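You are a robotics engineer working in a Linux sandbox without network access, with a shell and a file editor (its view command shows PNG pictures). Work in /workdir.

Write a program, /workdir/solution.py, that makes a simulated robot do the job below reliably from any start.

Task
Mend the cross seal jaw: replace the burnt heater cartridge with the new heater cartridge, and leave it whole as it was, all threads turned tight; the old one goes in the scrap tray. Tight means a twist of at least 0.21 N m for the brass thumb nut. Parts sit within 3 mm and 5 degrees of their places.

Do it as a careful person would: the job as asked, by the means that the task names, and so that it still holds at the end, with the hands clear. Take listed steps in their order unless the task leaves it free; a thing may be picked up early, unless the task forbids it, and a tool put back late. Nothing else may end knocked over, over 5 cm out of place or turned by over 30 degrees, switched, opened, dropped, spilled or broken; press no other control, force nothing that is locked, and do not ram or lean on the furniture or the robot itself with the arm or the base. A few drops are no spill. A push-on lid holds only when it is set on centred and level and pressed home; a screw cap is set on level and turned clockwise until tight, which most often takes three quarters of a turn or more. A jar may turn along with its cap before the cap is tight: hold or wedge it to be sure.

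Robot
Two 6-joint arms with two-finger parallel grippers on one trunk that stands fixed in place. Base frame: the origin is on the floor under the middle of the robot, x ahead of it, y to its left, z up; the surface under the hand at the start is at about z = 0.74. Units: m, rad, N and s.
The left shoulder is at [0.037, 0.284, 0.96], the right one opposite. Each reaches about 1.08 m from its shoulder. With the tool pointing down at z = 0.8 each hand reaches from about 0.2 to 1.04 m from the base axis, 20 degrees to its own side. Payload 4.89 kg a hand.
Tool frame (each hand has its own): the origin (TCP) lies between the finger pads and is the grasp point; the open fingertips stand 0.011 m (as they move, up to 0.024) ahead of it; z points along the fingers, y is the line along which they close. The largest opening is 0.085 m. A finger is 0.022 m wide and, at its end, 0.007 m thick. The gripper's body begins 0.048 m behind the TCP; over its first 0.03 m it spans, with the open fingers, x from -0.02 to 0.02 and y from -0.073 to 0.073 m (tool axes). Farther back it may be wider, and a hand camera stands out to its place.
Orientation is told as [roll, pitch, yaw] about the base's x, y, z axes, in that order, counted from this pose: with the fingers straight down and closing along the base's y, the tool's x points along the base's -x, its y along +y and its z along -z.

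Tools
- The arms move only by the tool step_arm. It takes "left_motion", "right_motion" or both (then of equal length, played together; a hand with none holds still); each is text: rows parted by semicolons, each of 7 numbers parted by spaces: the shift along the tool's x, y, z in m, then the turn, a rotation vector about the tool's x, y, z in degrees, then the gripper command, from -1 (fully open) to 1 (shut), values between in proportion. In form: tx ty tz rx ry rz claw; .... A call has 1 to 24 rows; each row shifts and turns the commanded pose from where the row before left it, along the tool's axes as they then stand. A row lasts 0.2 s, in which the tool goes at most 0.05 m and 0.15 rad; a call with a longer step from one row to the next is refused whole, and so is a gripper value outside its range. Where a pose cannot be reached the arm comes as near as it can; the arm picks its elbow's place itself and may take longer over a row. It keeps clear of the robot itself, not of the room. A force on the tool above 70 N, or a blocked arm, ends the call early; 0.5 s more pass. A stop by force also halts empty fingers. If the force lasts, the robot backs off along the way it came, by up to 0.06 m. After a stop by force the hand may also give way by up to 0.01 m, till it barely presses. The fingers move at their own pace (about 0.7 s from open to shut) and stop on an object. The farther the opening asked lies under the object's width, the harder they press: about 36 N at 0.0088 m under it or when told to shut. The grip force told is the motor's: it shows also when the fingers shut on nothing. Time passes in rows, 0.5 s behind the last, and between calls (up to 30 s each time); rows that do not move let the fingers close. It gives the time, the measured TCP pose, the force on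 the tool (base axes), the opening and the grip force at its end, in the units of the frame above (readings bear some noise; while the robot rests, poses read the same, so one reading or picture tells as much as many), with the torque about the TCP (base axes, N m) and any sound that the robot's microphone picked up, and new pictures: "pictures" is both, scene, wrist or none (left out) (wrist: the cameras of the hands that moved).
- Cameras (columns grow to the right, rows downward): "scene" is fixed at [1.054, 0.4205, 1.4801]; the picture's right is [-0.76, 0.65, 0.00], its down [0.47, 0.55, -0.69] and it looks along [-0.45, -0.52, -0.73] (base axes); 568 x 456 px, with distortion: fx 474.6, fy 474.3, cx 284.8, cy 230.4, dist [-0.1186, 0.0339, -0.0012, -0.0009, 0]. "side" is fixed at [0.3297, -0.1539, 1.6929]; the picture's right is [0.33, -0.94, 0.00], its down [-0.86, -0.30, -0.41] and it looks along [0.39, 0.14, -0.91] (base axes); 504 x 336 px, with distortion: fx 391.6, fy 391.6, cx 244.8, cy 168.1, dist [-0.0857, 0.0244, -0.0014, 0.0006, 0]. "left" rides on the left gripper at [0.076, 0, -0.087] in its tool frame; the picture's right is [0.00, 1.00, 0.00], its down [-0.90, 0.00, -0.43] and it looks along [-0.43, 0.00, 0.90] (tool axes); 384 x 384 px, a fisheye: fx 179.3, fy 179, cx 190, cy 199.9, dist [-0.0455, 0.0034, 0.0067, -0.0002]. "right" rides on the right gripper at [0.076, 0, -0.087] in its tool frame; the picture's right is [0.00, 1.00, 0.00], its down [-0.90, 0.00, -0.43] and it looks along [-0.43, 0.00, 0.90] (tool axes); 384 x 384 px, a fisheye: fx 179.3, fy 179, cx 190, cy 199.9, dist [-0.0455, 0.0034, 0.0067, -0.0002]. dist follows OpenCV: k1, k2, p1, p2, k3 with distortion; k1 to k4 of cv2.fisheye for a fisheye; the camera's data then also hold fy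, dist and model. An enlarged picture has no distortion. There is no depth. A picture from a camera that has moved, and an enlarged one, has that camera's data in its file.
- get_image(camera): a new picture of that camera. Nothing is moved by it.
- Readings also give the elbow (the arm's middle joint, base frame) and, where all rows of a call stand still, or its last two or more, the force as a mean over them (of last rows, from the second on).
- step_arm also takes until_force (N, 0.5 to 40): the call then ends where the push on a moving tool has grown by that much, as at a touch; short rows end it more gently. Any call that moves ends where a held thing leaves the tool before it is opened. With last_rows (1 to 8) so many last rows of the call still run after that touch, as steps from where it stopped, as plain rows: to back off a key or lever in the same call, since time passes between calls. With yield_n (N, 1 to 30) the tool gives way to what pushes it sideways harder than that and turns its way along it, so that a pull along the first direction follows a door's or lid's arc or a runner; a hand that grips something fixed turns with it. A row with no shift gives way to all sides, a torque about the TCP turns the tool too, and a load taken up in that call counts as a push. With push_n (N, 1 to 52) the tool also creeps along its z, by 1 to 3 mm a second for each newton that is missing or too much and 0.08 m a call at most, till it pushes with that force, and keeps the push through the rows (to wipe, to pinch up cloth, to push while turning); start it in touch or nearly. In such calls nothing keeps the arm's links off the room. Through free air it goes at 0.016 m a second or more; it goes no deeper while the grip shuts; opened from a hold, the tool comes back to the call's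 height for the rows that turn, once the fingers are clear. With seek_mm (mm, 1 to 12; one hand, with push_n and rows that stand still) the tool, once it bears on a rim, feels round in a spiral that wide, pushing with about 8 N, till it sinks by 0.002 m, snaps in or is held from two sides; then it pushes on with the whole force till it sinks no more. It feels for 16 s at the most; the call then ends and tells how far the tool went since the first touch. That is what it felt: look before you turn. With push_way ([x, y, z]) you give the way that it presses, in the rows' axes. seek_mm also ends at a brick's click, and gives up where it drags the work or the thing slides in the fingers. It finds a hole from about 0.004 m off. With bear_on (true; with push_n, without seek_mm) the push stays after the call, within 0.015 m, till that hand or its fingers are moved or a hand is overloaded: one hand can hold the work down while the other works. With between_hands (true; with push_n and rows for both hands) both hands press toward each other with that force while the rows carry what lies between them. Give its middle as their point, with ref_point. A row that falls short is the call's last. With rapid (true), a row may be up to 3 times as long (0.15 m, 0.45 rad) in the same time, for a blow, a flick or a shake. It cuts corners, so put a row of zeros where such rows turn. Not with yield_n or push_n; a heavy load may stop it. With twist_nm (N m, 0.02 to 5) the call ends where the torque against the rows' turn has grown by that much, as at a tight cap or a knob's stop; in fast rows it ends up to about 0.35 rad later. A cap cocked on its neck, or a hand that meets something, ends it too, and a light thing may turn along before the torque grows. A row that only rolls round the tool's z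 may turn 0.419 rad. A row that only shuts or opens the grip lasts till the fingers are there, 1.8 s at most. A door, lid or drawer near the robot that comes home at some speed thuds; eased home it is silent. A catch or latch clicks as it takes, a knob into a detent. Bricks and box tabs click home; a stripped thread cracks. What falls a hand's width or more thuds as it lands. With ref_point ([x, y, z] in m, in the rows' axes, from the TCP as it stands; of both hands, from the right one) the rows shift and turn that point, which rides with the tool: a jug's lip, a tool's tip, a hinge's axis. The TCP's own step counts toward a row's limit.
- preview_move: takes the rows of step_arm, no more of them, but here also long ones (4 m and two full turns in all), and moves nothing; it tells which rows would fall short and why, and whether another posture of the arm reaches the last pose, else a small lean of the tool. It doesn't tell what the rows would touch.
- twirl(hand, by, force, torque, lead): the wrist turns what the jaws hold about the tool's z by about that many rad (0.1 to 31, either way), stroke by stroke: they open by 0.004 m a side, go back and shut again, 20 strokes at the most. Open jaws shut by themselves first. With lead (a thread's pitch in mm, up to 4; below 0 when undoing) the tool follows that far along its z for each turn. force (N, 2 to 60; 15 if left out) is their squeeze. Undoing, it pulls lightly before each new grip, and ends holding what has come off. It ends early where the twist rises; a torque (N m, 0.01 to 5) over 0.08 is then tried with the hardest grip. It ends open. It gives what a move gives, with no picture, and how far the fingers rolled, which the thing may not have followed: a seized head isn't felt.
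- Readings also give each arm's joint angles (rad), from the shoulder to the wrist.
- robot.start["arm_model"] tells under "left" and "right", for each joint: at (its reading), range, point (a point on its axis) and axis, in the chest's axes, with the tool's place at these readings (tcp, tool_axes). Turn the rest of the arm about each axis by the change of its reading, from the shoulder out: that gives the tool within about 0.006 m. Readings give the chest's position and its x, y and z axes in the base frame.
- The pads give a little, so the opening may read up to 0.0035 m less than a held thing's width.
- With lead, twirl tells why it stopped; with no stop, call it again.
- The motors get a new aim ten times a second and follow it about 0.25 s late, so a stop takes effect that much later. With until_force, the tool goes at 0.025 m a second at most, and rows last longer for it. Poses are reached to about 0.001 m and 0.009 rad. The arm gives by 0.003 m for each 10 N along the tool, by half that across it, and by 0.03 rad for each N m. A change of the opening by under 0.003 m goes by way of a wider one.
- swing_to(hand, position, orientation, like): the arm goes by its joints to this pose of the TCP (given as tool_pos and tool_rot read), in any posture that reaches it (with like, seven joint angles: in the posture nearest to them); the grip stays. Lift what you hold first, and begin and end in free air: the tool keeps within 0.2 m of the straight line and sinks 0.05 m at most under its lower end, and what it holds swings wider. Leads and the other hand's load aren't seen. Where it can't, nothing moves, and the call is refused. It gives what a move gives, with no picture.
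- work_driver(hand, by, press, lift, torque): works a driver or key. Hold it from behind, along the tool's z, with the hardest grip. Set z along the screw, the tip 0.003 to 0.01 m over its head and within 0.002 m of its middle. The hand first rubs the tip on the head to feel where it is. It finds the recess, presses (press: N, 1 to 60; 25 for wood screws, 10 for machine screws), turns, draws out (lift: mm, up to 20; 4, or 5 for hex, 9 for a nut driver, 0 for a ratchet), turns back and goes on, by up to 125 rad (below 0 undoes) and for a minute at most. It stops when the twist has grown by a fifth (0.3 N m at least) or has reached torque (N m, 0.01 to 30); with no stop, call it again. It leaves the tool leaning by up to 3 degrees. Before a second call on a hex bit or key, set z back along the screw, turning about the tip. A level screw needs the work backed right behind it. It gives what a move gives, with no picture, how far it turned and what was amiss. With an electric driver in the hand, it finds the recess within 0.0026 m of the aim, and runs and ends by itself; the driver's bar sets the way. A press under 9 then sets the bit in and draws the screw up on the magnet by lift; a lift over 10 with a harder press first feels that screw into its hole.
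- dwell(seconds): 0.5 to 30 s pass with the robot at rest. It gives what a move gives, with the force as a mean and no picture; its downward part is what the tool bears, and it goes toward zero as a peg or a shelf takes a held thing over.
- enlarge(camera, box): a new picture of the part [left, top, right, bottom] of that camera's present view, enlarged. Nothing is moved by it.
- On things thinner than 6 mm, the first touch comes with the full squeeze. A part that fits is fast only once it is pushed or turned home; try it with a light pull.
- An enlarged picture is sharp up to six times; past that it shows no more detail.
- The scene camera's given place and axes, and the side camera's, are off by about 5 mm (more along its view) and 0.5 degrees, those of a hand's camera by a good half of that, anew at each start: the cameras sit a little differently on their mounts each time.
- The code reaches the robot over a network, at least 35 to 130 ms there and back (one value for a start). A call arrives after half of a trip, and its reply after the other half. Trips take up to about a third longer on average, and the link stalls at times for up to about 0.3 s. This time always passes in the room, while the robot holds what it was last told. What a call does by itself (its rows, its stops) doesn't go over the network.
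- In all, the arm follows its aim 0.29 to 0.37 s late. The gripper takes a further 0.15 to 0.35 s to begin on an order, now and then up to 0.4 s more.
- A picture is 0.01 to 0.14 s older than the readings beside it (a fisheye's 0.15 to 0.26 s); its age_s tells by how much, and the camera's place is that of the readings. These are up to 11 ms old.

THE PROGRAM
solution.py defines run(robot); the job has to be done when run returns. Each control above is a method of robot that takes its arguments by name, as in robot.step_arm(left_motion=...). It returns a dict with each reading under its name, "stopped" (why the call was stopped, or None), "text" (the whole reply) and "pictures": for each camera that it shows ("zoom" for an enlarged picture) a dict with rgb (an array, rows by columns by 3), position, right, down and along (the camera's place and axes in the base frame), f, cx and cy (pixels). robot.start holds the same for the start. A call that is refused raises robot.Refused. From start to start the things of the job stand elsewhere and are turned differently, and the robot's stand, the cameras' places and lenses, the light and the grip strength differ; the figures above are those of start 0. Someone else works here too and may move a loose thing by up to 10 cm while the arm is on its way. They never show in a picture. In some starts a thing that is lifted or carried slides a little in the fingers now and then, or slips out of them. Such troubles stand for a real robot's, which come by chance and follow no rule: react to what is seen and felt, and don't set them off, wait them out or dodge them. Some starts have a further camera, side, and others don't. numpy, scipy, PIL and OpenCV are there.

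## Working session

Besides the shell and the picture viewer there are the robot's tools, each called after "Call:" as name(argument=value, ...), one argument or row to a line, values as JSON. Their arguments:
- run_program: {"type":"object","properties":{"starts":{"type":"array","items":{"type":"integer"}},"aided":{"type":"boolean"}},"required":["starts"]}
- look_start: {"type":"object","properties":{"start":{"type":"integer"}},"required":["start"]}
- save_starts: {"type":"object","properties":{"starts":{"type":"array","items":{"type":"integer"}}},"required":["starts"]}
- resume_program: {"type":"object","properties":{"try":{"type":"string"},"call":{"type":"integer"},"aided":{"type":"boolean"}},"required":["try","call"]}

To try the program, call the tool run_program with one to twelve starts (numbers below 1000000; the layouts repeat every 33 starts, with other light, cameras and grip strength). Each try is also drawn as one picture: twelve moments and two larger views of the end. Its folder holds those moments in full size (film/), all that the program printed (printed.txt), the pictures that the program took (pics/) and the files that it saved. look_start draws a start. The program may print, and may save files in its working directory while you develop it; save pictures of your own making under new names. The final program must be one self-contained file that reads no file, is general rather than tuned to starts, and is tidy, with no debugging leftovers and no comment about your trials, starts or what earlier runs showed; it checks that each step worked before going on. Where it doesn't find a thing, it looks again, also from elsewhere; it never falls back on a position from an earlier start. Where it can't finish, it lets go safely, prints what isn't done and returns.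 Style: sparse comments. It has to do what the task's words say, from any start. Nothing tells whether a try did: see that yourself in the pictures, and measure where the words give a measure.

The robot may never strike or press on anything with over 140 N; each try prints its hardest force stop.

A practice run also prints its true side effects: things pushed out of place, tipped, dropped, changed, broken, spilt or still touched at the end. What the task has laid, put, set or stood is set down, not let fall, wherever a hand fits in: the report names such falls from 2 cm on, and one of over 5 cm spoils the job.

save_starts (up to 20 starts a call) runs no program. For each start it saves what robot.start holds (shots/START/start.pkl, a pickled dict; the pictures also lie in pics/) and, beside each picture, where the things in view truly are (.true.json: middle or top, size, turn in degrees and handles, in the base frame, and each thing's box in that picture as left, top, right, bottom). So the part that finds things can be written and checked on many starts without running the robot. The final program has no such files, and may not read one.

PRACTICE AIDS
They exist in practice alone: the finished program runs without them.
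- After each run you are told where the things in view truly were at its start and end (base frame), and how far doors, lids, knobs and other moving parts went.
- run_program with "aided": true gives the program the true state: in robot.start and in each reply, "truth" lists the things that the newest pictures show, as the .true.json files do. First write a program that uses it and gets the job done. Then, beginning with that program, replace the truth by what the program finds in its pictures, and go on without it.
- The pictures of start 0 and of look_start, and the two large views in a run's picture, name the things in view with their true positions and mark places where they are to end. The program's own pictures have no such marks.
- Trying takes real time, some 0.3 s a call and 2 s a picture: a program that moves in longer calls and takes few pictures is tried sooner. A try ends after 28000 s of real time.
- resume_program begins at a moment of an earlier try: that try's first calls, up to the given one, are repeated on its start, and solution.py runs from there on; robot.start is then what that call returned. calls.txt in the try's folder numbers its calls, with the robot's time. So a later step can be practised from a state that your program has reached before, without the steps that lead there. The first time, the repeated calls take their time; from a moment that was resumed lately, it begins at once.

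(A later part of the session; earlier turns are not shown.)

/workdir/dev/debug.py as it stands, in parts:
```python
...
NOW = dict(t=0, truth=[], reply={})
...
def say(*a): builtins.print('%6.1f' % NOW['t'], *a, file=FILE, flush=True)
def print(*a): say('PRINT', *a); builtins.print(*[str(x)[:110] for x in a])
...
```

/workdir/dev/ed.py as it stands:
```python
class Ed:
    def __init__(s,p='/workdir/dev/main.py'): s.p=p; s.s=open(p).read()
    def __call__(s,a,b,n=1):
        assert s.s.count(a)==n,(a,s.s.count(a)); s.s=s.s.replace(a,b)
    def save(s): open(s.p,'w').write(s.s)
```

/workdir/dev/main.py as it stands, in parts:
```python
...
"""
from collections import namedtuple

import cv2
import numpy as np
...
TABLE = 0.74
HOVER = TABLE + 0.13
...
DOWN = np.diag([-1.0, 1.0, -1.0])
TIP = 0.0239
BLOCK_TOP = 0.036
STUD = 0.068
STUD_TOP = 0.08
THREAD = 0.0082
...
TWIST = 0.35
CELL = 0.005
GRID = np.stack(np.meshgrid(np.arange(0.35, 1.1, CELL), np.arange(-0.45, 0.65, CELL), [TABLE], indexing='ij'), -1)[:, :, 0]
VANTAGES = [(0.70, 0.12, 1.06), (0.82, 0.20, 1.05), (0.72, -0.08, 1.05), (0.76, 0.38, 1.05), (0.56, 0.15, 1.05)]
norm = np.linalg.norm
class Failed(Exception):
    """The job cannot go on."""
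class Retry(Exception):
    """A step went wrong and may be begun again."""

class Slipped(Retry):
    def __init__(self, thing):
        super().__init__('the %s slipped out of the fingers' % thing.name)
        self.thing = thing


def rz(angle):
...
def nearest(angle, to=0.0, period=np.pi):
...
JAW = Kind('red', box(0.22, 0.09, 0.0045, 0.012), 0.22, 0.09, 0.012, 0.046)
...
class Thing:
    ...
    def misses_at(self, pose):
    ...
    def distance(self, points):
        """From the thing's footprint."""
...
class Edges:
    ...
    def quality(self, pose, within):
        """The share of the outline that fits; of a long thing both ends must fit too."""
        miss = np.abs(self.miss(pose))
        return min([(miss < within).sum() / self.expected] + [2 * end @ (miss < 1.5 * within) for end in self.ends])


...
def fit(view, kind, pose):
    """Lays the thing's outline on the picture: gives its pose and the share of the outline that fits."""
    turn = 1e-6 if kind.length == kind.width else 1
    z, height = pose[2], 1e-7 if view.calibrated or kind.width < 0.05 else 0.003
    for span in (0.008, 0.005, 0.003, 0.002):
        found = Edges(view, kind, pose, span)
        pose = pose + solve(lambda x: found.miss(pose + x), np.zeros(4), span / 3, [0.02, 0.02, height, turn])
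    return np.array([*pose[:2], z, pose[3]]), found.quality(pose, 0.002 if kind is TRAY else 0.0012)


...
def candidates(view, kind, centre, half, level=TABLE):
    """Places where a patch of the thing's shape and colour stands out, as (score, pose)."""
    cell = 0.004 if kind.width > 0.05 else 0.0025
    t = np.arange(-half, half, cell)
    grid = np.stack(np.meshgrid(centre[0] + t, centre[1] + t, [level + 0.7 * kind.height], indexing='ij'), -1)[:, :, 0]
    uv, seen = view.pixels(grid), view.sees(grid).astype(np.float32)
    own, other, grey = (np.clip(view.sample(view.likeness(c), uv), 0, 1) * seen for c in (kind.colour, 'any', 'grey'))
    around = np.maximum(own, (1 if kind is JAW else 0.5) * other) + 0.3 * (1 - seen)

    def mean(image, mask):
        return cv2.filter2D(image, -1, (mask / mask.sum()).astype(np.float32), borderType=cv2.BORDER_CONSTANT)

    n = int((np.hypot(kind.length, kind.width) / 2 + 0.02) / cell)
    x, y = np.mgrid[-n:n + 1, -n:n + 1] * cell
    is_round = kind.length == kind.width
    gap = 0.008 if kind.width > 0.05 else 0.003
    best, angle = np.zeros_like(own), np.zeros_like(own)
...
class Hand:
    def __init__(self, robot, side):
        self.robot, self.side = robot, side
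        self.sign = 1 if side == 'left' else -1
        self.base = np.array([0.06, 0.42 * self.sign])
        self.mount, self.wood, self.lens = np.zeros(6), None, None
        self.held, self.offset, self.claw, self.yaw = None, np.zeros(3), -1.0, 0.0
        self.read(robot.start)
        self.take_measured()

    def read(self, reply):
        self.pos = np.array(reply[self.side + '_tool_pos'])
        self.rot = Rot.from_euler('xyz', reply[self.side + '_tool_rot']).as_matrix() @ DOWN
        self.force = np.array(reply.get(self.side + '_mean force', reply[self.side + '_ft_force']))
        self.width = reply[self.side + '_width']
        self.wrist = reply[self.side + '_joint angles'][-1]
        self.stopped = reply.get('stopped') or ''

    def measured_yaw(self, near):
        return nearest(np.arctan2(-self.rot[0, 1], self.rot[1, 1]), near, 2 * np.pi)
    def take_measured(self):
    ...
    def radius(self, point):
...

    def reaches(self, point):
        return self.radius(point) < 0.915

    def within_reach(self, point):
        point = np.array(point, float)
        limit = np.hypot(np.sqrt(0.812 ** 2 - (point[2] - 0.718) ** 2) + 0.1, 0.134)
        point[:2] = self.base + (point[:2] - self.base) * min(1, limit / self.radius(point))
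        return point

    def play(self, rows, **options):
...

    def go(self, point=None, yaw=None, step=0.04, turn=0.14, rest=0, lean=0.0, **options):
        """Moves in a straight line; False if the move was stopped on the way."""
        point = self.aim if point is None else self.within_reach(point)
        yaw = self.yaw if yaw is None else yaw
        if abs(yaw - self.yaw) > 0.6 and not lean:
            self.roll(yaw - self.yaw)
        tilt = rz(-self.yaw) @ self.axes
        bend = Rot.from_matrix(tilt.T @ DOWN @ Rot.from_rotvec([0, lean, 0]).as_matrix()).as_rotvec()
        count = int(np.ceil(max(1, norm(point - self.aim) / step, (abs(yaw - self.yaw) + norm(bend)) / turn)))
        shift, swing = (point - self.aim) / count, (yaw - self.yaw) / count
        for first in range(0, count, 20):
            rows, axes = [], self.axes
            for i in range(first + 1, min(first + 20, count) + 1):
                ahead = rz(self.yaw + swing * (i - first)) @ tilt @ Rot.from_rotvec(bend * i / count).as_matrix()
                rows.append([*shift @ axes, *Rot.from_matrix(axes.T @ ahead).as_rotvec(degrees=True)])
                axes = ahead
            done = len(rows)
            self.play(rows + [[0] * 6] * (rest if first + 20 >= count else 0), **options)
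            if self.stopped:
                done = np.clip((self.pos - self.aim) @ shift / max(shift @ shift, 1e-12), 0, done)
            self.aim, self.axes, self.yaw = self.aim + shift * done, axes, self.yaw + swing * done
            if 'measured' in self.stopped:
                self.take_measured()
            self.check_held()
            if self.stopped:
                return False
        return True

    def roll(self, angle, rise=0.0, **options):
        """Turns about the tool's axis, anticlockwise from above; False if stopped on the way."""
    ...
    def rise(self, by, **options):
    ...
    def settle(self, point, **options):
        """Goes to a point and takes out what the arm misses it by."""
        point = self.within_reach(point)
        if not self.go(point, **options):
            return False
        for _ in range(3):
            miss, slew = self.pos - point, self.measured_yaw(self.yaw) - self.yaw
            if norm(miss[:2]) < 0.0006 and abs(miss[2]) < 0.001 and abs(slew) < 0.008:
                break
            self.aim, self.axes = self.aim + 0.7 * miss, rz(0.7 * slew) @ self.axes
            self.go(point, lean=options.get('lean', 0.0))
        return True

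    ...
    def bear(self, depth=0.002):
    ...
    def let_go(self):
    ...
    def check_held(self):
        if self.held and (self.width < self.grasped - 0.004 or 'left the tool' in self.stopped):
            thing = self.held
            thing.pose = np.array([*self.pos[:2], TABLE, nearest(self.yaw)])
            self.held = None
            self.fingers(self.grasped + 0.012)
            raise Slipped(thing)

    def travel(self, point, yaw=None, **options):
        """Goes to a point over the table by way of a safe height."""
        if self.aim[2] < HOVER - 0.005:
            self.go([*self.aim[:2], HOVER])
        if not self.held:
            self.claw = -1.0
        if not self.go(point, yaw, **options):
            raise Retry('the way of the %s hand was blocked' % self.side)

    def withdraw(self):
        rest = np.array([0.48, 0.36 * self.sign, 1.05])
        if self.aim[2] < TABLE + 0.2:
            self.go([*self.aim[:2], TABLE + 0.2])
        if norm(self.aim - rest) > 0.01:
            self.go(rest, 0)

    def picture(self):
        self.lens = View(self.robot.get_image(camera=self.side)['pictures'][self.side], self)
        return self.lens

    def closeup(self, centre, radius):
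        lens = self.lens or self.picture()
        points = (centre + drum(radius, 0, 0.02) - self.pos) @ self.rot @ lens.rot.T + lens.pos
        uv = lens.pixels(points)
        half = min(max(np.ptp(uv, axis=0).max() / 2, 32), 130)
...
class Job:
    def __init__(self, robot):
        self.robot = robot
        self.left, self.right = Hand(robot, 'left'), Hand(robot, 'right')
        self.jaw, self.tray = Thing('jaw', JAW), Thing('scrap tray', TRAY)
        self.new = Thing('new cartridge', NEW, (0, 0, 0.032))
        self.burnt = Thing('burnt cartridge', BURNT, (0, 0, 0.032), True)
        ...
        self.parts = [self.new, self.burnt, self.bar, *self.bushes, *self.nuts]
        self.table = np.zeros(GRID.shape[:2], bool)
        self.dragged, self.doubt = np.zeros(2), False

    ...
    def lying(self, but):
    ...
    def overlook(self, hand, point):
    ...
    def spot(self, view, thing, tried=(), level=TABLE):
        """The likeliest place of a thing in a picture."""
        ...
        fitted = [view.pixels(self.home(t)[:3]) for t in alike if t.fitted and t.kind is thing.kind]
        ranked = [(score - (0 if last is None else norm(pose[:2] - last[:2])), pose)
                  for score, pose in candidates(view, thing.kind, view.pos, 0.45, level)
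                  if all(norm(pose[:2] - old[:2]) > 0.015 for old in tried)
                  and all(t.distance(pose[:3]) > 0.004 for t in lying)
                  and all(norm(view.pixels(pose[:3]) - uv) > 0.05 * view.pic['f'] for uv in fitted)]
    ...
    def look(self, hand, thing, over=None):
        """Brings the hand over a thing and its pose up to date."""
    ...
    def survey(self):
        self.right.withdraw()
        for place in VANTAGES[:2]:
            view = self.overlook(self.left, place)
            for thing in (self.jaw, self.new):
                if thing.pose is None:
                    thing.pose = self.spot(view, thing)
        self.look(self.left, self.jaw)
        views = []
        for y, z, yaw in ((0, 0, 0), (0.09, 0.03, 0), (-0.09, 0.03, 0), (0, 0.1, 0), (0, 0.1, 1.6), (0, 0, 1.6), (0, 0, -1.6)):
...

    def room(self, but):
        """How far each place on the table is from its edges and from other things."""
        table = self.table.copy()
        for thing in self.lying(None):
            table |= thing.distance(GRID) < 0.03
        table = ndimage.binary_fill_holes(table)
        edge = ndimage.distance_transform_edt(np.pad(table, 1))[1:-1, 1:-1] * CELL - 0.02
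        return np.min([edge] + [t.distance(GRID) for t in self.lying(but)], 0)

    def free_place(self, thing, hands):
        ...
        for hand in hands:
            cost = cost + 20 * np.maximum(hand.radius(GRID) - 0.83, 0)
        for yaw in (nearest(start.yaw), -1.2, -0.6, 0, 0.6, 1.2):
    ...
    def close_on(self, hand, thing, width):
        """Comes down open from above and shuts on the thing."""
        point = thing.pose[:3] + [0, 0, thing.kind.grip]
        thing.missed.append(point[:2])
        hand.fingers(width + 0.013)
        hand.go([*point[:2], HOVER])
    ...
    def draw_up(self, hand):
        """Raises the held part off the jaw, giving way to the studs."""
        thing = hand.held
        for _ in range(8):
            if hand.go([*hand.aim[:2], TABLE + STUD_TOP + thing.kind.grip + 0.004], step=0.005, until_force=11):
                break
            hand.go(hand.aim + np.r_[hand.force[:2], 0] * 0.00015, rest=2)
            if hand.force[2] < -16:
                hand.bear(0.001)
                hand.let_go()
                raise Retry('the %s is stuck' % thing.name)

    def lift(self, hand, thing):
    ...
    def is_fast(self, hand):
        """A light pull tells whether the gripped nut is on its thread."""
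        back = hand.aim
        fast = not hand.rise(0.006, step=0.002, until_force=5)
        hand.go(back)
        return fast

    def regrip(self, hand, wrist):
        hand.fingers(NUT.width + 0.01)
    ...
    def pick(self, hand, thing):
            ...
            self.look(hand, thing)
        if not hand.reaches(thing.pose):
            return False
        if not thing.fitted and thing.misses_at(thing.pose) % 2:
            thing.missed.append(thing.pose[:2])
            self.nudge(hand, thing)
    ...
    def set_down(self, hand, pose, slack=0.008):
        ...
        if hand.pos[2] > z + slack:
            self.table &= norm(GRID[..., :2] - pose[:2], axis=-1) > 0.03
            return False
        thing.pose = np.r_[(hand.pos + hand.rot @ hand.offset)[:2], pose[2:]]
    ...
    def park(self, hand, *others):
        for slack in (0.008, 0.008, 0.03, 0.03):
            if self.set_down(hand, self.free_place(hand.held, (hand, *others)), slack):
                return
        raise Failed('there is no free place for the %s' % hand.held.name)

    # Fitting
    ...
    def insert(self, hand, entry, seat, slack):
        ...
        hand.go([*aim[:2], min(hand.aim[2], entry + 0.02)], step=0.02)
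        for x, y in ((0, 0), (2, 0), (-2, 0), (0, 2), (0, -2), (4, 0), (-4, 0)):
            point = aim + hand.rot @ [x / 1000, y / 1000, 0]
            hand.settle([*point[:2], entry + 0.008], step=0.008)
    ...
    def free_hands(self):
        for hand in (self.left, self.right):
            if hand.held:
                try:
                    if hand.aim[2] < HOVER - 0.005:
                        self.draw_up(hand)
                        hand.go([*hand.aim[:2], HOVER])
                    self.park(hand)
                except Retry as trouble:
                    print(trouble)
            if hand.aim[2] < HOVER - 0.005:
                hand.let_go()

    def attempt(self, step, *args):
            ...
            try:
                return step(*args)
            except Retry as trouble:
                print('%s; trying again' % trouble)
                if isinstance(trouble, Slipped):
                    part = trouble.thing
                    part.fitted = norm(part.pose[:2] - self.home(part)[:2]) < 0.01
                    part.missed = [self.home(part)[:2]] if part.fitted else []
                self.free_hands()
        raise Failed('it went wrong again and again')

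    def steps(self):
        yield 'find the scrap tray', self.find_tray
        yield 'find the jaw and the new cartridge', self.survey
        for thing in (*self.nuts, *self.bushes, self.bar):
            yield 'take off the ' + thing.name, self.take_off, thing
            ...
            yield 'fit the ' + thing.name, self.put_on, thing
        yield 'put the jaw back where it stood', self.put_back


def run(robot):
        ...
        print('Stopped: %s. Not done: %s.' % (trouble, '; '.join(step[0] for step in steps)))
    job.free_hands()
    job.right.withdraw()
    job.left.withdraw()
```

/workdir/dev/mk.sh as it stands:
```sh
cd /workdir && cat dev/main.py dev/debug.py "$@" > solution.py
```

```bash
cd /workdir; grep -h "sink False" runs/02[3-6]*/log.txt | cut -c1-140; grep -h "sink True" runs/026*/log.txt | cut -c1-140 | head -40; sed -n '/^ *[0-9]* 113[0-9]\.\|^ *[0-9]* 114[0-9]\.\|^ *[0-9]* 115[0-3]\./p' runs/026_start994/calls.txt
```

```text
 515.0  sink False dz 29.5 F [ 0.2  0.1 -0.3] in hand [-1.8  0.2 18. ] tilt 0
 589.4  sink False dz 6.1 F [0.  0.2 0.2] in hand [-1.  -0.2 17.3] tilt 0
 495.1  sink False dz 8.2 F [-0.4  0.3 -2.8] in hand [ 0.8 -0.1 17.7] tilt 4
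 507.9  sink False dz 8.1 F [ 0.1  0.1 -3.1] in hand [ 0.8  0.3 17.6] tilt 5
 521.6  sink False dz 43.8 F [-0.3 -0.1 -2.7] in hand [ 0.6 -0.6 17.3] tilt 0
 531.6  sink False dz 43.5 F [-0.4  0.5 -2.8] in hand [ 0.4  0.  17. ] tilt 0
 540.6  sink False dz 44.0 F [-0.2 -0.1 -2.5] in hand [ 1.  -0.1 17.5] tilt 0
 550.6  sink False dz 43.9 F [-0.6  0.4 -2.8] in hand [-0.2 -0.1 17.4] tilt 0
 559.5  sink False dz 43.9 F [-0.2  0.1 -4. ] in hand [ 0.1  0.3 17.4] tilt 0
 615.6  sink False dz 8.7 F [-0.7 -0.2 -4.2] in hand [ 0.1 -0.4 18.2] tilt 4
 638.2  sink False dz 8.0 F [-0.4  0.6 -3. ] in hand [ 0.1  0.4 17.5] tilt 4
 655.3  sink False dz 43.9 F [-0.4  0.1 -2.7] in hand [-0.7 -0.1 17.4] tilt 0
 664.6  sink False dz 43.9 F [-0.3  0.7 -2.5] in hand [-0.4 -0.  17.4] tilt 0
 684.5  sink False dz 26.9 F [ 2.1  1.  -3.5] in hand [-0.6  0.4 17.4] tilt 6
 696.2  sink False dz 44.2 F [-0.   0.2 -2.5] in hand [-0.5 -0.3 17.7] tilt 0
 705.5  sink False dz 44.0 F [-0.5  0.1 -2.7] in hand [ 0.1  0.1 17.5] tilt 0
 747.8  sink False dz 9.9 F [ 0.1 -0.2 -4.2] in hand [ 0.2 -0.4 17.4] tilt 3
 761.6  sink False dz 43.8 F [-0.3  0.1 -2.1] in hand [ 0.6  0.3 17.3] tilt 0
 769.8  sink False dz 43.9 F [-0.4  0.5 -2.8] in hand [-0.2 -0.2 17.4] tilt 0
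 789.5  sink False dz 26.1 F [ 0.  -0.7 -5.4] in hand [ 0.4  0.3 17.6] tilt 5
 822.0  sink False dz 24.5 F [-0.2  0.7 -3.3] in hand [ 0.1  0.  17. ] tilt 5
 831.9  sink False dz 43.5 F [-0.2  0.3 -3. ] in hand [ 0.1 -0.  17. ] tilt 0
 841.0  sink False dz 43.5 F [-0.3  0.  -3.8] in hand [ 0.4  0.2 17. ] tilt 0
 887.0  sink False dz 10.8 F [ 0.4  0.3 -4.8] in hand [-0.1  0.5 20.3] tilt 4
 910.4  sink False dz 10.5 F [ 1.9  0.5 -2.5] in hand [-0.1  0.5 20. ] tilt 4
 933.8  sink False dz 10.4 F [-0.8  0.6 -3.3] in hand [-0.1  0.4 19.9] tilt 4
 959.8  sink False dz 28.1 F [ 0.2 -0.7 -3.6] in hand [-0.5  0.4 19.6] tilt 5
 988.9  sink False dz 27.1 F [ 1.5 -0.7 -5.5] in hand [-0.2  0.4 20.6] tilt 5
 999.6  sink False dz 46.7 F [-0.5  0.6 -2.2] in hand [-0.4 -0.1 20.2] tilt 0
1007.5  sink False dz 46.9 F [-0.7  0.  -4.8] in hand [-0.7 -0.3 20.4] tilt 0
1053.5  sink False dz 8.2 F [ 2.1  0.5 -5.6] in hand [-0.6  0.7 17.7] tilt 4
1073.1  sink False dz 22.5 F [ 0.2 -0.2 -4.9] in hand [-0.5  0.7 18. ] tilt 4
1086.1  sink False dz 44.1 F [-0.2 -0.1 -2.8] in hand [-1.1 -0.2 17.6] tilt 0
1096.1  sink False dz 44.4 F [-0.1  0.  -5. ] in hand [-1.1  0.1 17.9] tilt 0
1105.0  sink False dz 44.1 F [-0.6  0.1 -2.6] in hand [-1.3 -0.2 17.6] tilt 0
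1116.1  sink False dz 44.2 F [-0.3  0.1 -2.5] in hand [-0.7 -0.1 17.7] tilt 0
1127.1  sink False dz 44.2 F [-0.2  0.4 -2.7] in hand [-1.1 -0.3 17.7] tilt 0
1170.8  sink False dz 14.8 F [-0.1  0.4 -2.5] in hand [ 0.   0.1 20.3] tilt 1
1189.0  sink False dz 10.6 F [-1.   0.5 -2.8] in hand [ 0.2  0.1 20.1] tilt 5
1199.9  sink False dz 47.3 F [ 0.1 -0.2 -2.6] in hand [-0.7  0.3 20.8] tilt 0
1218.7  sink False dz 11.2 F [ 1.4 -0.4 -5.7] in hand [ 0.4  0.5 20.7] tilt 4
1230.6  sink False dz 46.9 F [ 0.2 -0.2 -4.7] in hand [ 0.3 -0.4 20.4] tilt 1
1240.2  sink False dz 47.1 F [-0.3  0.3 -4.5] in hand [ 0.1  0.2 20.6] tilt 1
1249.1  sink False dz 47.0 F [ 0.1  0.3 -4.9] in hand [ 0.2  0.6 20.5] tilt 0
 659.2  sink False dz 5.2 F [-0.3  0.2 -0.6] in hand [-2.1 -0.2 16.4] tilt 1
 601.7  sink False dz 5.8 F [ 0.6 -0.1  0.2] in hand [ 0.5 -0.  17. ] tilt 0
 826.0  sink False dz 5.7 F [-0.   0.1 -0.3] in hand [-0.2 -0.1 16.8] tilt 1
 562.2  sink False dz 30.0 F [-0.2  0.1  0.7] in hand [-0.4  0.2 19.3] tilt 0
 571.6  sink False dz 30.1 F [-0.1  0.1  0.2] in hand [ 0.5 -0.3 19.4] tilt 0
1142.8  sink False dz 6.1 F [ 0.1 -0.   0.4] in hand [ 0.2 -0.5 16.9] tilt 0
1152.9  sink False dz 5.6 F [-0.2  0.2  0.1] in hand [-0.3  0.5 16.4] tilt 2
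1163.8  sink False dz 5.8 F [0.4 0.1 0.2] in hand [ 0.   0.  16.6] tilt 2
1172.9  sink False dz 5.3 F [ 0.4  0.2 -0.3] in hand [ 0.9  0.2 17.1] tilt 2
1182.0  sink False dz 5.5 F [0.1 0.1 0.2] in hand [ 0.5  0.  16.3] tilt 2
1192.8  sink False dz 5.4 F [-0.3 -0.1 -0. ] in hand [-0.1 -0.5 16.2] tilt 2
1202.1  sink False dz 5.7 F [0.  0.1 0.2] in hand [-0.3 -0.4 16.5] tilt 2
1247.5  sink False dz 5.5 F [-0.1 -0.3 -0.5] in hand [ 0.1 -0.5 17.2] tilt 0
1256.5  sink False dz 5.4 F [-0.2  0.1  0.4] in hand [ 0.3  0.  17.1] tilt 1
 445.7  sink True dz 0.4 F [-2.9  0.3  5.1] in hand [ 0.7  0.4 19.3] tilt 0
 490.8  sink True dz 0.1 F [-0.6  0.1 -0.8] in hand [-0.3 -0.6 17.4] tilt 0
 526.9  sink True dz -0.4 F [0.3 2.3 4.6] in hand [ 0.1 -0.1 17.7] tilt 0
 561.9  sink True dz -0.1 F [-1.   0.6  4.4] in hand [ 0.4 -0.1 19.2] tilt 0
 611.5  sink True dz -1.4 F [-0.9  0.5  4.6] in hand [-0.   0.2 16.8] tilt 0
 739.5  sink True dz -1.1 F [ 1.8 -2.2  1.3] in hand [-1.9  0.3 17.3] tilt 0
 472.4  sink True dz 0.3 F [-1.2  0.8  3.9] in hand [ 0.7  0.3 19.2] tilt 0
 523.4  sink True dz -0.1 F [-0.1 -0.3  0.9] in hand [ 0.3 -0.4 18.3] tilt 0
 562.0  sink True dz -0.2 F [-1.1  0.2  4.2] in hand [-0.6 -0.3 18.3] tilt 0
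 589.9  sink True dz -0.3 F [-0.7  0.6  3.8] in hand [-0.4 -0.  18.1] tilt 0
 627.2  sink True dz -0.8 F [-0.7  0.7  3.6] in hand [ 0.2 -0.5 17.2] tilt 0
 757.4  sink True dz -1.3 F [-0.6  1.1  3.4] in hand [ 0.5 -0.4 17.2] tilt 0
 444.0  sink True dz 0.3 F [-0.5  0.3  4.2] in hand [ 1.4  0.1 19.2] tilt 0
 496.6  sink True dz 0.0 F [-0.5  0.1 -1.1] in hand [-0.  -0.6 18.4] tilt 0
 532.7  sink True dz 0.1 F [-0.6  0.   3.8] in hand [-0.  -0.2 19.8] tilt 0
 562.0  sink True dz 0.0 F [-0.8  0.2  3.9] in hand [-0.5 -0.3 18.5] tilt 0
 589.7  sink True dz -1.0 F [ 2.6 -2.1  4.4] in hand [-0.6  0.4 17.3] tilt 0
 718.6  sink True dz -1.1 F [-5.   0.4  3. ] in hand [ 0.1  0.3 17.6] tilt 0
 486.6  sink True dz 0.4 F [-0.1 -2.1  4. ] in hand [ 1.8 -0.3 20.3] tilt 0
 539.2  sink True dz -0.1 F [-0.5 -0.2 -1.4] in hand [ 0.3 -0.2 18.2] tilt 0
 612.7  sink True dz 0.0 F [-1.3 -0.1  4.3] in hand [ 0.4  0.2 17.6] tilt 0
 643.0  sink True dz -0.1 F [0.4 3.  3.3] in hand [ 0.3 -0.2 18.4] tilt 0
 682.6  sink True dz -1.3 F [2.5 0.4 3.9] in hand [ 1.6  0.2 18.2] tilt 0
 832.3  sink True dz -1.1 F [-3.7  0.1  2.5] in hand [ 0.4  0.3 17. ] tilt 0
 456.2  sink True dz 0.3 F [-0.7  0.3  4.2] in hand [ 0.3  0.2 19.2] tilt 0
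 500.3  sink True dz -0.1 F [ 1.9  1.7 -2.3] in hand [-0.6 -0.1 18.2] tilt 0
 534.6  sink True dz -0.1 F [-0.8  0.4  4. ] in hand [-0.5  0.4 17.8] tilt 0
 583.9  sink True dz -0.3 F [-0.3  1.1  4. ] in hand [-0.  -0.4 19. ] tilt 0
 618.6  sink True dz -1.1 F [2.6 1.6 1.9] in hand [-0.4  0.3 17.7] tilt 0
 750.3  sink True dz -0.9 F [2.8 0.8 2.7] in hand [-0.9  0.  16.9] tilt 0
 459.1  sink True dz 0.3 F [-0.5  0.2  3.9] in hand [ 0.1 -0.2 19.2] tilt 2
 509.0  sink True dz 0.1 F [-2.2 -2.  -3.4] in hand [ 0.3 -0.  16.7] tilt 0
 546.5  sink True dz -0.1 F [-0.   1.3  3.6] in hand [-0.2  0.  18.1] tilt 0
 576.6  sink True dz 0.1 F [-1.1  0.8  3.6] in hand [-0.9 -0.3 18.8] tilt 0
 613.5  sink True dz -0.1 F [0.2 2.1 3.8] in hand [-0.7 -0.3 17.6] tilt 0
 453.4  sink True dz 0.3 F [-0.9  0.4  3.6] in hand [ 1.6  0.1 19.2] tilt 1
 512.2  sink True dz -0.1 F [-0.6  0.4  1. ] in hand [ 0.7  0.4 18.6] tilt 0
 555.0  sink True dz -0.1 F [-0.3  0.3  3.5] in hand [ 0.3 -0.2 18.2] tilt 0
 588.4  sink True dz -0.2 F [-0.8  0.6  4. ] in hand [ 0.2  0.1 17.8] tilt 0
 616.5  sink True dz -0.8 F [-0.2  0.2  3.3] in hand [-0.  -0.4 17.5] tilt 0
635 1131.8 s step_arm
636 1131.8 s enlarge
637 1132.8 s step_arm
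638 1134.7 s step_arm
639 1135.7 s step_arm
640 1136.8 s step_arm
641 1138.1 s step_arm
642 1139.4 s step_arm
643 1140.3 s step_arm
644 1141.5 s step_arm
645 1142.8 s step_arm
646 1144.1 s step_arm
647 1145.0 s step_arm
648 1146.0 s step_arm
649 1146.9 s step_arm
650 1148.2 s step_arm
651 1149.5 s step_arm
652 1150.5 s step_arm
653 1151.5 s step_arm
654 1152.9 s step_arm
```

```bash
cd /workdir; cp dev/main.py dev/main_v2.py; cat > dev/x_short.py <<'E'

def _run(robot):
    job = Job(robot)
    job.right.withdraw()
    h = job.left
    def show(tag):
        r = NOW['reply']; say(tag, 'stopped=', r.get('stopped'), 'pos', h.pos*1000, 'aim', h.aim*1000, '\n    ', r['text'][:400].replace('\n', ' | '))
    h.go([0.7, 0.1, 1.0]); show('a')
    h.within_reach = lambda p: np.array(p, float)
    h.go([1.05, 0.1, 0.95]); show('far')
    h.take_measured(); h.go([0.7, 0.1, 1.0]); show('back')
    h.go([0.55, -0.3, 1.0]); show('cross')
    h.take_measured(); h.go([0.7, 0.1, 1.0]); show('back')
    h.go([0.62, -0.25, HOVER+0.02]); show('cross2')
    h.take_measured(); h.go([0.7, 0.1, 1.0]); show('back')
E
sh dev/mk.sh dev/x_short.py; cat > dev/t11.py <<'E'
import json,glob,numpy as np
R={}
for p in glob.glob('shots/*/pics/*scene.true.json')+glob.glob('shots/*/*scene*.true.json'):
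    d=json.load(open(p)); d=d if isinstance(d,list) else d.get('things',d)
    for t in d:
        if 'centre' in t: R.setdefault(t['name'],[]).append(t['centre'][:2])
for k,v in R.items():
    v=np.array(v); r=np.hypot(v[:,0]-.06,v[:,1]-.42); print(k,len(v),v.min(0),v.max(0),'rL %.3f %.3f'%(r.min(),r.max()))
E
python3 dev/t11.py
```

```text
spare jaw block 33 [ 0.603 -0.044] [0.904 0.235] rL 0.639 0.934
new heater cartridge 33 [0.522 0.045] [0.937 0.447] rL 0.515 0.907
ribbed crimp bar 33 [ 0.603 -0.044] [0.904 0.235] rL 0.639 0.934
ceramic bush 66 [ 0.574 -0.095] [0.951 0.297] rL 0.586 0.950
brass thumb nut 66 [ 0.574 -0.095] [0.951 0.297] rL 0.586 0.950
scrap tray 26 [ 0.706 -0.25 ] [ 0.895 -0.02 ] rL 0.792 1.071
jaw leaflet 2 [ 0.983 -0.022] [0.99  0.195] rL 0.950 1.030
```

Call:
run_program(
  starts=[0],
  aided=true,
)

```text
start 0: the program ran to its end; ended at 19 s after 8 calls; force stops 0; side effects: none; picture: runs/027_start0/film.png
truly, at the start (base frame, m): spare jaw block middle [0.658, 0.058, 0.78], turned -164.0 degrees; new heater cartridge middle [0.725, 0.19, 0.746], turned -22.0 degrees; ribbed crimp bar middle [0.658, 0.058, 0.784], turned -164.0 degrees; ceramic bush middle [0.723, 0.077, 0.798], turned -164.0 degrees; ceramic bush middle [0.592, 0.04, 0.798], turned -164.0 degrees; brass thumb nut middle [0.723, 0.077, 0.814], turned -164.0 degrees; brass thumb nut middle [0.592, 0.04, 0.814], turned -164.0 degrees; scrap tray top [0.795, -0.2, 0.744], turned -90.0 degrees; scrap tray middle [0.795, -0.2, 0.756], turned -90.0 degrees
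truly, at the end (base frame, m): spare jaw block middle [0.658, 0.058, 0.78], turned -164.0 degrees; new heater cartridge middle [0.725, 0.19, 0.746], turned -22.0 degrees; ribbed crimp bar middle [0.658, 0.058, 0.784], turned -164.0 degrees; ceramic bush middle [0.723, 0.077, 0.798], turned -164.0 degrees; ceramic bush middle [0.592, 0.04, 0.798], turned -164.0 degrees; brass thumb nut middle [0.723, 0.077, 0.814], turned -164.0 degrees; brass thumb nut middle [0.592, 0.04, 0.814], turned -164.0 degrees; scrap tray top [0.795, -0.2, 0.744], turned -90.0 degrees; jaw leaflet middle [1.02, -0.025, 0.873], turned -88.0 degrees; scrap tray middle [0.795, -0.2, 0.756], turned -90.0 degrees
```

```bash
cd /workdir; cat runs/027_start0/log.txt
```

```text
   3.4 a stopped= None pos [699.9  98.1 999.2] aim [ 700.  100. 1000.] 
     t: 3.4 | left_tool_pos: [0.6999, 0.0981, 0.9992] | left_tool_rot: [0.0, 0.002, 0.0] | left_ft_force: [0.7, 0.3, 0.6] | left_torque: [0.01, 0.02, 0.0] | left_width: 0.0852 | left_grip_force: 0.0 | left_joint angles: [0.278, 0.546, 0.0, 1.236, 1.78, 1.571, 0.278] | left_elbow: [0.2686, 0.3542, 1.3202] | right_tool_pos: [0.4805, -0.3602, 1.0485] | right_tool_rot: [0.0, 0.0, 0.0] | right_ft_force: [-0.3, 0.1, -0.2] | right_t
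   5.3 far stopped= None pos [887.6 100.2 972.3] aim [1050.  100.  950.] 
     t: 5.3 | left_tool_pos: [0.8876, 0.1002, 0.9723] | left_tool_rot: [-0.002, -0.002, 0.0] | left_ft_force: [-0.3, -0.3, 0.4] | left_torque: [0.03, 0.01, 0.02] | left_width: 0.0852 | left_grip_force: 0.0 | left_joint angles: [0.216, 1.239, 0.0, 0.033, 1.274, 1.571, 0.216] | left_elbow: [0.4505, 0.3275, 1.0992] | left hand out of reach, approached as far as the arm can: row 5 (row 5: joint 3 at its end (1 is at the sho
   7.3 back stopped= None pos [ 696.6  101.8 1001.6] aim [ 700.  100. 1000.] 
     t: 7.3 | left_tool_pos: [0.6966, 0.1018, 1.0016] | left_tool_rot: [0.0, -0.002, 0.0] | left_ft_force: [-0.2, -0.3, -0.2] | left_torque: [0.0, -0.03, -0.01] | left_width: 0.0852 | left_grip_force: 0.1 | left_joint angles: [0.274, 0.532, 0.0, 1.251, 1.787, 1.571, 0.274] | left_elbow: [0.2672, 0.3557, 1.3281] | right_tool_pos: [0.4804, -0.36, 1.0485] | right_tool_rot: [0.0, 0.0, 0.0] | right_ft_force: [-1.4, -0.2, 0.1] | ri
  10.2 cross stopped= None pos [ 551.4 -295.6 1004.6] aim [ 550. -300. 1000.] 
     t: 10.2 | left_tool_pos: [0.5514, -0.2956, 1.0046] | left_tool_rot: [-0.059, 0.003, -0.059] | left_ft_force: [7.7, 28.6, -1.7] | left_torque: [-2.51, 0.34, -2.16] | left_width: 0.0852 | left_grip_force: 0.0 | left_joint angles: [0.801, 1.004, 0.0, 0.428, 1.47, 1.525, 0.742] | left_elbow: [0.3038, 0.158, 1.1887] | right_tool_pos: [0.479, -0.3674, 1.0493] | right_tool_rot: [0.03, -0.006, 0.014] | right_ft_force: [-7.0, -
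  13.2 back stopped= None pos [ 675.4  102.6 1022.1] aim [ 700.  100. 1000.] 
     t: 13.2 | left_tool_pos: [0.6754, 0.1026, 1.0221] | left_tool_rot: [0.058, -0.002, 0.002] | left_ft_force: [0.1, 0.7, -0.1] | left_torque: [-0.02, 0.02, 0.0] | left_width: 0.0852 | left_grip_force: 0.0 | left_joint angles: [0.3, 0.49, 0.0, 1.26, 1.735, 1.625, 0.302] | left_elbow: [0.2487, 0.3532, 1.3296] | right_tool_pos: [0.4804, -0.3602, 1.0486] | right_tool_rot: [0.0, 0.0, 0.0] | right_ft_force: [-0.3, 0.5, -0.3] | ri
  15.9 cross2 stopped= None pos [ 615.8 -241.9  889.6] aim [ 620. -250.  890.] 
     t: 15.9 | left_tool_pos: [0.6158, -0.2419, 0.8896] | left_tool_rot: [0.063, -0.002, 0.002] | left_ft_force: [0.2, -0.7, -0.1] | left_torque: [0.0, -0.01, -0.01] | left_width: 0.0852 | left_grip_force: 0.0 | left_joint angles: [0.73, 1.077, 0.0, 0.56, 1.599, 1.618, 0.733] | left_elbow: [0.3311, 0.1667, 1.1598] | right_tool_pos: [0.4802, -0.3604, 1.0486] | right_tool_rot: [0.0, 0.0, 0.0] | right_ft_force: [-0.6, -0.1, 0.
  18.7 back stopped= None pos [ 699.5  101.6 1000.4] aim [ 700.  100. 1000.] 
     t: 18.7 | left_tool_pos: [0.6995, 0.1016, 1.0004] | left_tool_rot: [-0.005, -0.002, -0.002] | left_ft_force: [-0.3, -0.2, -0.5] | left_torque: [-0.03, -0.02, 0.06] | left_width: 0.0852 | left_grip_force: 0.1 | left_joint angles: [0.272, 0.538, 0.0, 1.244, 1.785, 1.567, 0.271] | left_elbow: [0.2696, 0.3531, 1.3235] | right_tool_pos: [0.4804, -0.3601, 1.0486] | right_tool_rot: [0.0, 0.0, 0.0] | right_ft_force: [0.0, 0.3,
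```

```bash
cd /workdir/dev; cat > /tmp/e1.py <<'E'
from ed import Ed
rep=Ed()
rep('''from collections import namedtuple
''','''from collections import namedtuple
from contextlib import suppress
''')
rep('''class Slipped(Retry):
    def __init__(self, thing):
        super().__init__('the %s slipped out of the fingers' % thing.name)
        self.thing = thing
''','''class Lost(Retry):
    """A part did not stay in the hand."""

    def __init__(self, thing, how):
        super().__init__('the %s %s' % (thing.name, how))
        self.thing = thing
''')
rep('''    z, height = pose[2], 1e-7 if view.calibrated or kind.width < 0.05 else 0.003
''','''    z, height = pose[2], 1e-7 if view.calibrated or kind.length < 0.05 else 0.003
''')
rep('''[2 * end @ (miss < 1.5 * within) for end in self.ends]''','''[2 * end @ (miss < 2 * within) for end in self.ends]''')
rep('''    around = np.maximum(own, (1 if kind is JAW else 0.5) * other) + 0.3 * (1 - seen)
''','''    around = np.maximum(own, (1 if kind is JAW else 0.5 if level == TABLE else 0.2) * other) + 0.3 * (1 - seen)
''')
rep('''        self.base = np.array([0.06, 0.42 * self.sign])
        self.mount, self.wood, self.lens = np.zeros(6), None, None
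        self.held, self.offset, self.claw, self.yaw = None, np.zeros(3), -1.0, 0.0
''','''        self.base, self.rest = np.array([0.06, 0.42 * self.sign]), np.array([0.48, 0.36 * self.sign, 1.05])
        self.mount, self.wood, self.lens = np.zeros(6), None, None
        self.held, self.offset, self.claw = None, np.zeros(3), -1.0
        self.yaw, self.lean = 0.0, np.zeros(3)
''')
rep('''        self.stopped = reply.get('stopped') or ''
''','''        self.stopped = reply.get('stopped') or ''
        self.aim_lost = 'measured' in self.stopped or 'out of reach' in reply.get('text', '')
''')
rep('''    def reaches(self, point):
        return self.radius(point) < 0.915

    def within_reach(self, point):
        point = np.array(point, float)
        limit = np.hypot(np.sqrt(0.812 ** 2 - (point[2] - 0.718) ** 2) + 0.1, 0.134)
        point[:2] = self.base + (point[:2] - self.base) * min(1, limit / self.radius(point))
        return point
''','''    def from_other(self, point):
        """The way to a point from where the other hand rests."""
        return point[:2] - self.rest[:2] * [1, -1]

    def reaches(self, point, leaning=False):
        return self.radius(point) < (REACH + 0.07 if leaning else REACH) and norm(self.from_other(point)) > APART

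    def within_reach(self, point):
        point = np.array(point, float)
        limit = np.hypot(np.sqrt(0.812 ** 2 - (point[2] - 0.718) ** 2) + 0.1, 0.134) + 0.23 * norm(self.lean)
        point[:2] += self.from_other(point) * max(APART / norm(self.from_other(point)) - 1, 0)
        point[:2] = self.base + (point[:2] - self.base) * min(1, limit / self.radius(point))
        return point
''')
rep('''TIP = 0.0239
''','''TIP = 0.0239
REACH = 0.915
APART = 0.22
''')
rep('''rest=0, lean=0.0, **options):''','''rest=0, **options):''')
rep('''        if abs(yaw - self.yaw) > 0.6 and not lean:
            self.roll(yaw - self.yaw)
        tilt = rz(-self.yaw) @ self.axes
        bend = Rot.from_matrix(tilt.T @ DOWN @ Rot.from_rotvec([0, lean, 0]).as_matrix()).as_rotvec()
''','''        if abs(yaw - self.yaw) > 0.6 and self.axes[2, 2] < -0.999:
            self.roll(yaw - self.yaw)
        tilt = rz(-self.yaw) @ self.axes
        bend = Rot.from_matrix(tilt.T @ Rot.from_rotvec(self.lean).as_matrix() @ DOWN).as_rotvec()
''')
rep('''            self.aim, self.axes, self.yaw = self.aim + shift * done, axes, self.yaw + swing * done
            if 'measured' in self.stopped:
                self.take_measured()
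            self.check_held()
            if self.stopped:
                return False
''','''            self.aim, self.axes, self.yaw = self.aim + shift * done, axes, self.yaw + swing * done
            short = norm(self.pos - self.aim) > 0.02
            if self.aim_lost:
                self.take_measured()
            self.check_held()
            if self.stopped or short:
                return False
''')
rep('''        if 'measured' in self.stopped:
            self.take_measured()
''','''        if self.aim_lost:
            self.take_measured()
''',2)
rep('''            self.go(point, lean=options.get('lean', 0.0))
''','''            self.go(point)
''')
rep('''            raise Slipped(thing)
''','''            raise Lost(thing, 'slipped out of the fingers')
''')
rep('''        if not self.held:
            self.claw = -1.0
        if not self.go(point, yaw, **options):
            raise Retry('the way of the %s hand was blocked' % self.side)

    def withdraw(self):
        rest = np.array([0.48, 0.36 * self.sign, 1.05])
        if self.aim[2] < TABLE + 0.2:
            self.go([*self.aim[:2], TABLE + 0.2])
        if norm(self.aim - rest) > 0.01:
            self.go(rest, 0)
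''','''        if not self.held:
            self.claw, self.lean = -1.0, np.zeros(3)
        if not self.go(point, yaw, **options):
            self.withdraw()
            raise Retry('the way of the %s hand was blocked' % self.side)

    def withdraw(self):
        if self.aim[2] < TABLE + 0.2:
            self.go([*self.aim[:2], TABLE + 0.2])
        self.lean = np.zeros(3)
        if norm(self.aim - self.rest) > 0.01:
            self.go(self.rest, 0)

    def lean_toward(self, point):
        """Past its plain reach the hand leans outward; gives the TCP's place that puts the fingertips at the point."""
        angle = 0 if self.reaches(point) else (self.radius(point) - REACH + 0.01) / 0.22
        out = np.r_[point[:2] - self.base, 0] / self.radius(point)
        self.lean = rz(-self.yaw) @ np.cross(out, [0, 0, angle])
        return point - out * 0.02 * angle
''')
rep('''        ranked = [(score - (0 if last is None else norm(pose[:2] - last[:2])), pose)
                  for score, pose in candidates(view, thing.kind, view.pos, 0.45, level)
                  if all(norm(pose[:2] - old[:2]) > 0.015 for old in tried)
''','''        table = GRID[self.margin() > 0.015] if thing in self.parts else GRID
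        ranked = [(score - (0 if last is None else norm(pose[:2] - last[:2])), pose)
                  for score, pose in candidates(view, thing.kind, view.pos, 0.45, level)
                  if (norm(table - pose[:3], axis=-1) < CELL).any()
                  and all(norm(pose[:2] - old[:2]) > 0.015 for old in tried)
''')
rep('''        for place in VANTAGES[:2]:
            view = self.overlook(self.left, place)
            for thing in (self.jaw, self.new):
                if thing.pose is None:
                    thing.pose = self.spot(view, thing)
        self.look(self.left, self.jaw)
''','''        self.overlook(self.left, VANTAGES[1])
        self.look(self.left, self.jaw)
''')
rep('''    def room(self, but):
        """How far each place on the table is from its edges and from other things."""
        table = self.table.copy()
        for thing in self.lying(None):
            table |= thing.distance(GRID) < 0.03
        table = ndimage.binary_fill_holes(table)
        edge = ndimage.distance_transform_edt(np.pad(table, 1))[1:-1, 1:-1] * CELL - 0.02
        return np.min([edge] + [t.distance(GRID) for t in self.lying(but)], 0)
''','''    def margin(self):
        """How far each place is from the edge of the table, as far as that has been seen."""
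        table = np.any([self.table] + [thing.distance(GRID) < 0.03 for thing in self.lying(None)], 0)
        table = ndimage.binary_fill_holes(ndimage.binary_closing(np.pad(table, 3), iterations=3))
        return ndimage.distance_transform_edt(table)[3:-3, 3:-3] * CELL

    def room(self, but):
        """How far each place on the table is from its edges and from other things."""
        taken = [norm(GRID[..., :2] - place, axis=-1) - 0.02 for place in self.taken]
        return np.min([self.margin() - 0.02] + taken + [t.distance(GRID) for t in self.lying(but)], 0)
''')
rep('''        self.table = np.zeros(GRID.shape[:2], bool)
''','''        self.table, self.taken = np.zeros(GRID.shape[:2], bool), []
''')
rep('''            self.table &= norm(GRID[..., :2] - pose[:2], axis=-1) > 0.03
''','''            self.taken.append(pose[:2])
''')
rep('''np.maximum(hand.radius(GRID) - 0.83, 0)''','''np.maximum(hand.radius(GRID) - 0.81, 0)''')
rep('''        point = thing.pose[:3] + [0, 0, thing.kind.grip]
        thing.missed.append(point[:2])
''','''        point = hand.lean_toward(thing.pose[:3] + [0, 0, thing.kind.grip])
        thing.askew |= hand.lean.any()
        thing.missed.append(thing.pose[:2])
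''')
rep('''        thing = hand.held
        for _ in range(8):
            if hand.go([*hand.aim[:2], TABLE + STUD_TOP + thing.kind.grip + 0.004], step=0.005, until_force=11):
                break
            hand.go(hand.aim + np.r_[hand.force[:2], 0] * 0.00015, rest=2)
            if hand.force[2] < -16:
                hand.bear(0.001)
                hand.let_go()
                raise Retry('the %s is stuck' % thing.name)
''','''        thing, start = hand.held, hand.pos[2]
        top = TABLE + STUD_TOP + thing.kind.grip + 0.004
        for _ in range(8):
            clear = hand.go([*hand.aim[:2], max(top, start)], step=0.005, until_force=11 if thing is self.bar else 7)
            if clear and hand.force[2] > -10:
                return
            hand.go([*hand.aim[:2] + hand.force[:2] * 0.00015, hand.pos[2]], rest=2)
            if hand.force[2] < -10:
                break
        hand.go([*hand.aim[:2], start], step=0.003, until_force=20)
        hand.bear(0)
        thing.pose = np.r_[hand.pos[:2], TABLE, nearest(hand.yaw)]
        hand.let_go()
        raise Lost(thing, 'is stuck')
''')
rep('''        back = hand.aim
        fast = not hand.rise(0.006, step=0.002, until_force=5)
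        hand.go(back)
        return fast
''','''        back = hand.aim
        fast = not hand.rise(0.014, step=0.002, until_force=5) or hand.force[2] < -5
        if fast:
            hand.go(back)
        return fast
''')
rep('''        if not hand.reaches(thing.pose):
            return False
        if not thing.fitted and thing.misses_at(thing.pose) % 2:
''','''        if not hand.reaches(thing.pose, leaning=not thing.fitted):
            return False
        if not thing.fitted and hand.reaches(thing.pose) and thing.misses_at(thing.pose) % 2:
''')
rep('''        for slack in (0.008, 0.008, 0.03, 0.03):
            if self.set_down(hand, self.free_place(hand.held, (hand, *others)), slack):
                return
        raise Failed('there is no free place for the %s' % hand.held.name)
''','''        for slack in (0.008, 0.008, 0.03, np.inf):
            if self.set_down(hand, self.free_place(hand.held, (hand, *others)), slack):
                return
''')
rep('''        for x, y in ((0, 0), (2, 0), (-2, 0), (0, 2), (0, -2), (4, 0), (-4, 0)):
''','''        for x, y in PROBES:
''')
rep('''CELL = 0.005
''','''PROBES = [(0, 0), (1.7, 0), (-1.7, 0), (0.9, 1.5), (-0.9, -1.5), (0.9, -1.5), (-0.9, 1.5),
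          (3.4, 0), (-3.4, 0), (2.6, 1.5), (-2.6, -1.5), (2.6, -1.5), (-2.6, 1.5)]
CELL = 0.005
''')
rep('''            if hand.held:
                try:
                    if hand.aim[2] < HOVER - 0.005:
                        self.draw_up(hand)
                        hand.go([*hand.aim[:2], HOVER])
                    self.park(hand)
                except Retry as trouble:
                    print(trouble)
            if hand.aim[2] < HOVER - 0.005:
                hand.let_go()
''','''            low = hand.aim[2] < HOVER - 0.005
            if hand.held:
                if low:
                    self.draw_up(hand)
                    hand.go([*hand.aim[:2], HOVER])
                self.park(hand)
            elif low:
                hand.let_go()

    def stand_back(self):
        self.right.withdraw()
        self.left.withdraw()
''')
rep('''            try:
                return step(*args)
            except Retry as trouble:
                print('%s; trying again' % trouble)
                if isinstance(trouble, Slipped):
''','''            try:
                self.free_hands()
                return step(*args)
            except Retry as trouble:
                print('%s; trying again' % trouble)
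                if isinstance(trouble, Lost):
''')
rep('''if part.fitted else []
                self.free_hands()
''','''if part.fitted else []
''')
rep('''        yield 'put the jaw back where it stood', self.put_back
''','''        yield 'put the jaw back where it stood', self.put_back
        yield 'take the hands away', self.stand_back
''')
rep('''    job.free_hands()
    job.right.withdraw()
    job.left.withdraw()
''','''        with suppress(Failed, robot.Refused):
            job.attempt(job.stand_back)
''')
rep.save()
E
python3 /tmp/e1.py 2>&1 || PYTHONPATH=. python3 /tmp/e1.py; python3 -c "import main"; tail -22 main.py
```

```text
Traceback (most recent call last):
  File "/tmp/e1.py", line 1, in <module>
    from ed import Ed
ModuleNotFoundError: No module named 'ed'
        yield 'find the jaw and the new cartridge', self.survey
        for thing in (*self.nuts, *self.bushes, self.bar):
            yield 'take off the ' + thing.name, self.take_off, thing
        yield 'put the burnt cartridge in the scrap tray', self.scrap
        for thing in (self.new, self.bar, *self.bushes, *self.nuts):
            yield 'fit the ' + thing.name, self.put_on, thing
        yield 'put the jaw back where it stood', self.put_back
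        yield 'take the hands away', self.stand_back


def run(robot):
    job = Job(robot)
    steps = list(job.steps())
    try:
        while steps:
            job.attempt(*steps[0][1:])
            steps.pop(0)
        print('Done: the new cartridge is in, both nuts are tight, the burnt one is in the scrap tray.')
    except (Failed, robot.Refused) as trouble:
        print('Stopped: %s. Not done: %s.' % (trouble, '; '.join(step[0] for step in steps)))
        with suppress(Failed, robot.Refused):
            job.attempt(job.stand_back)
```

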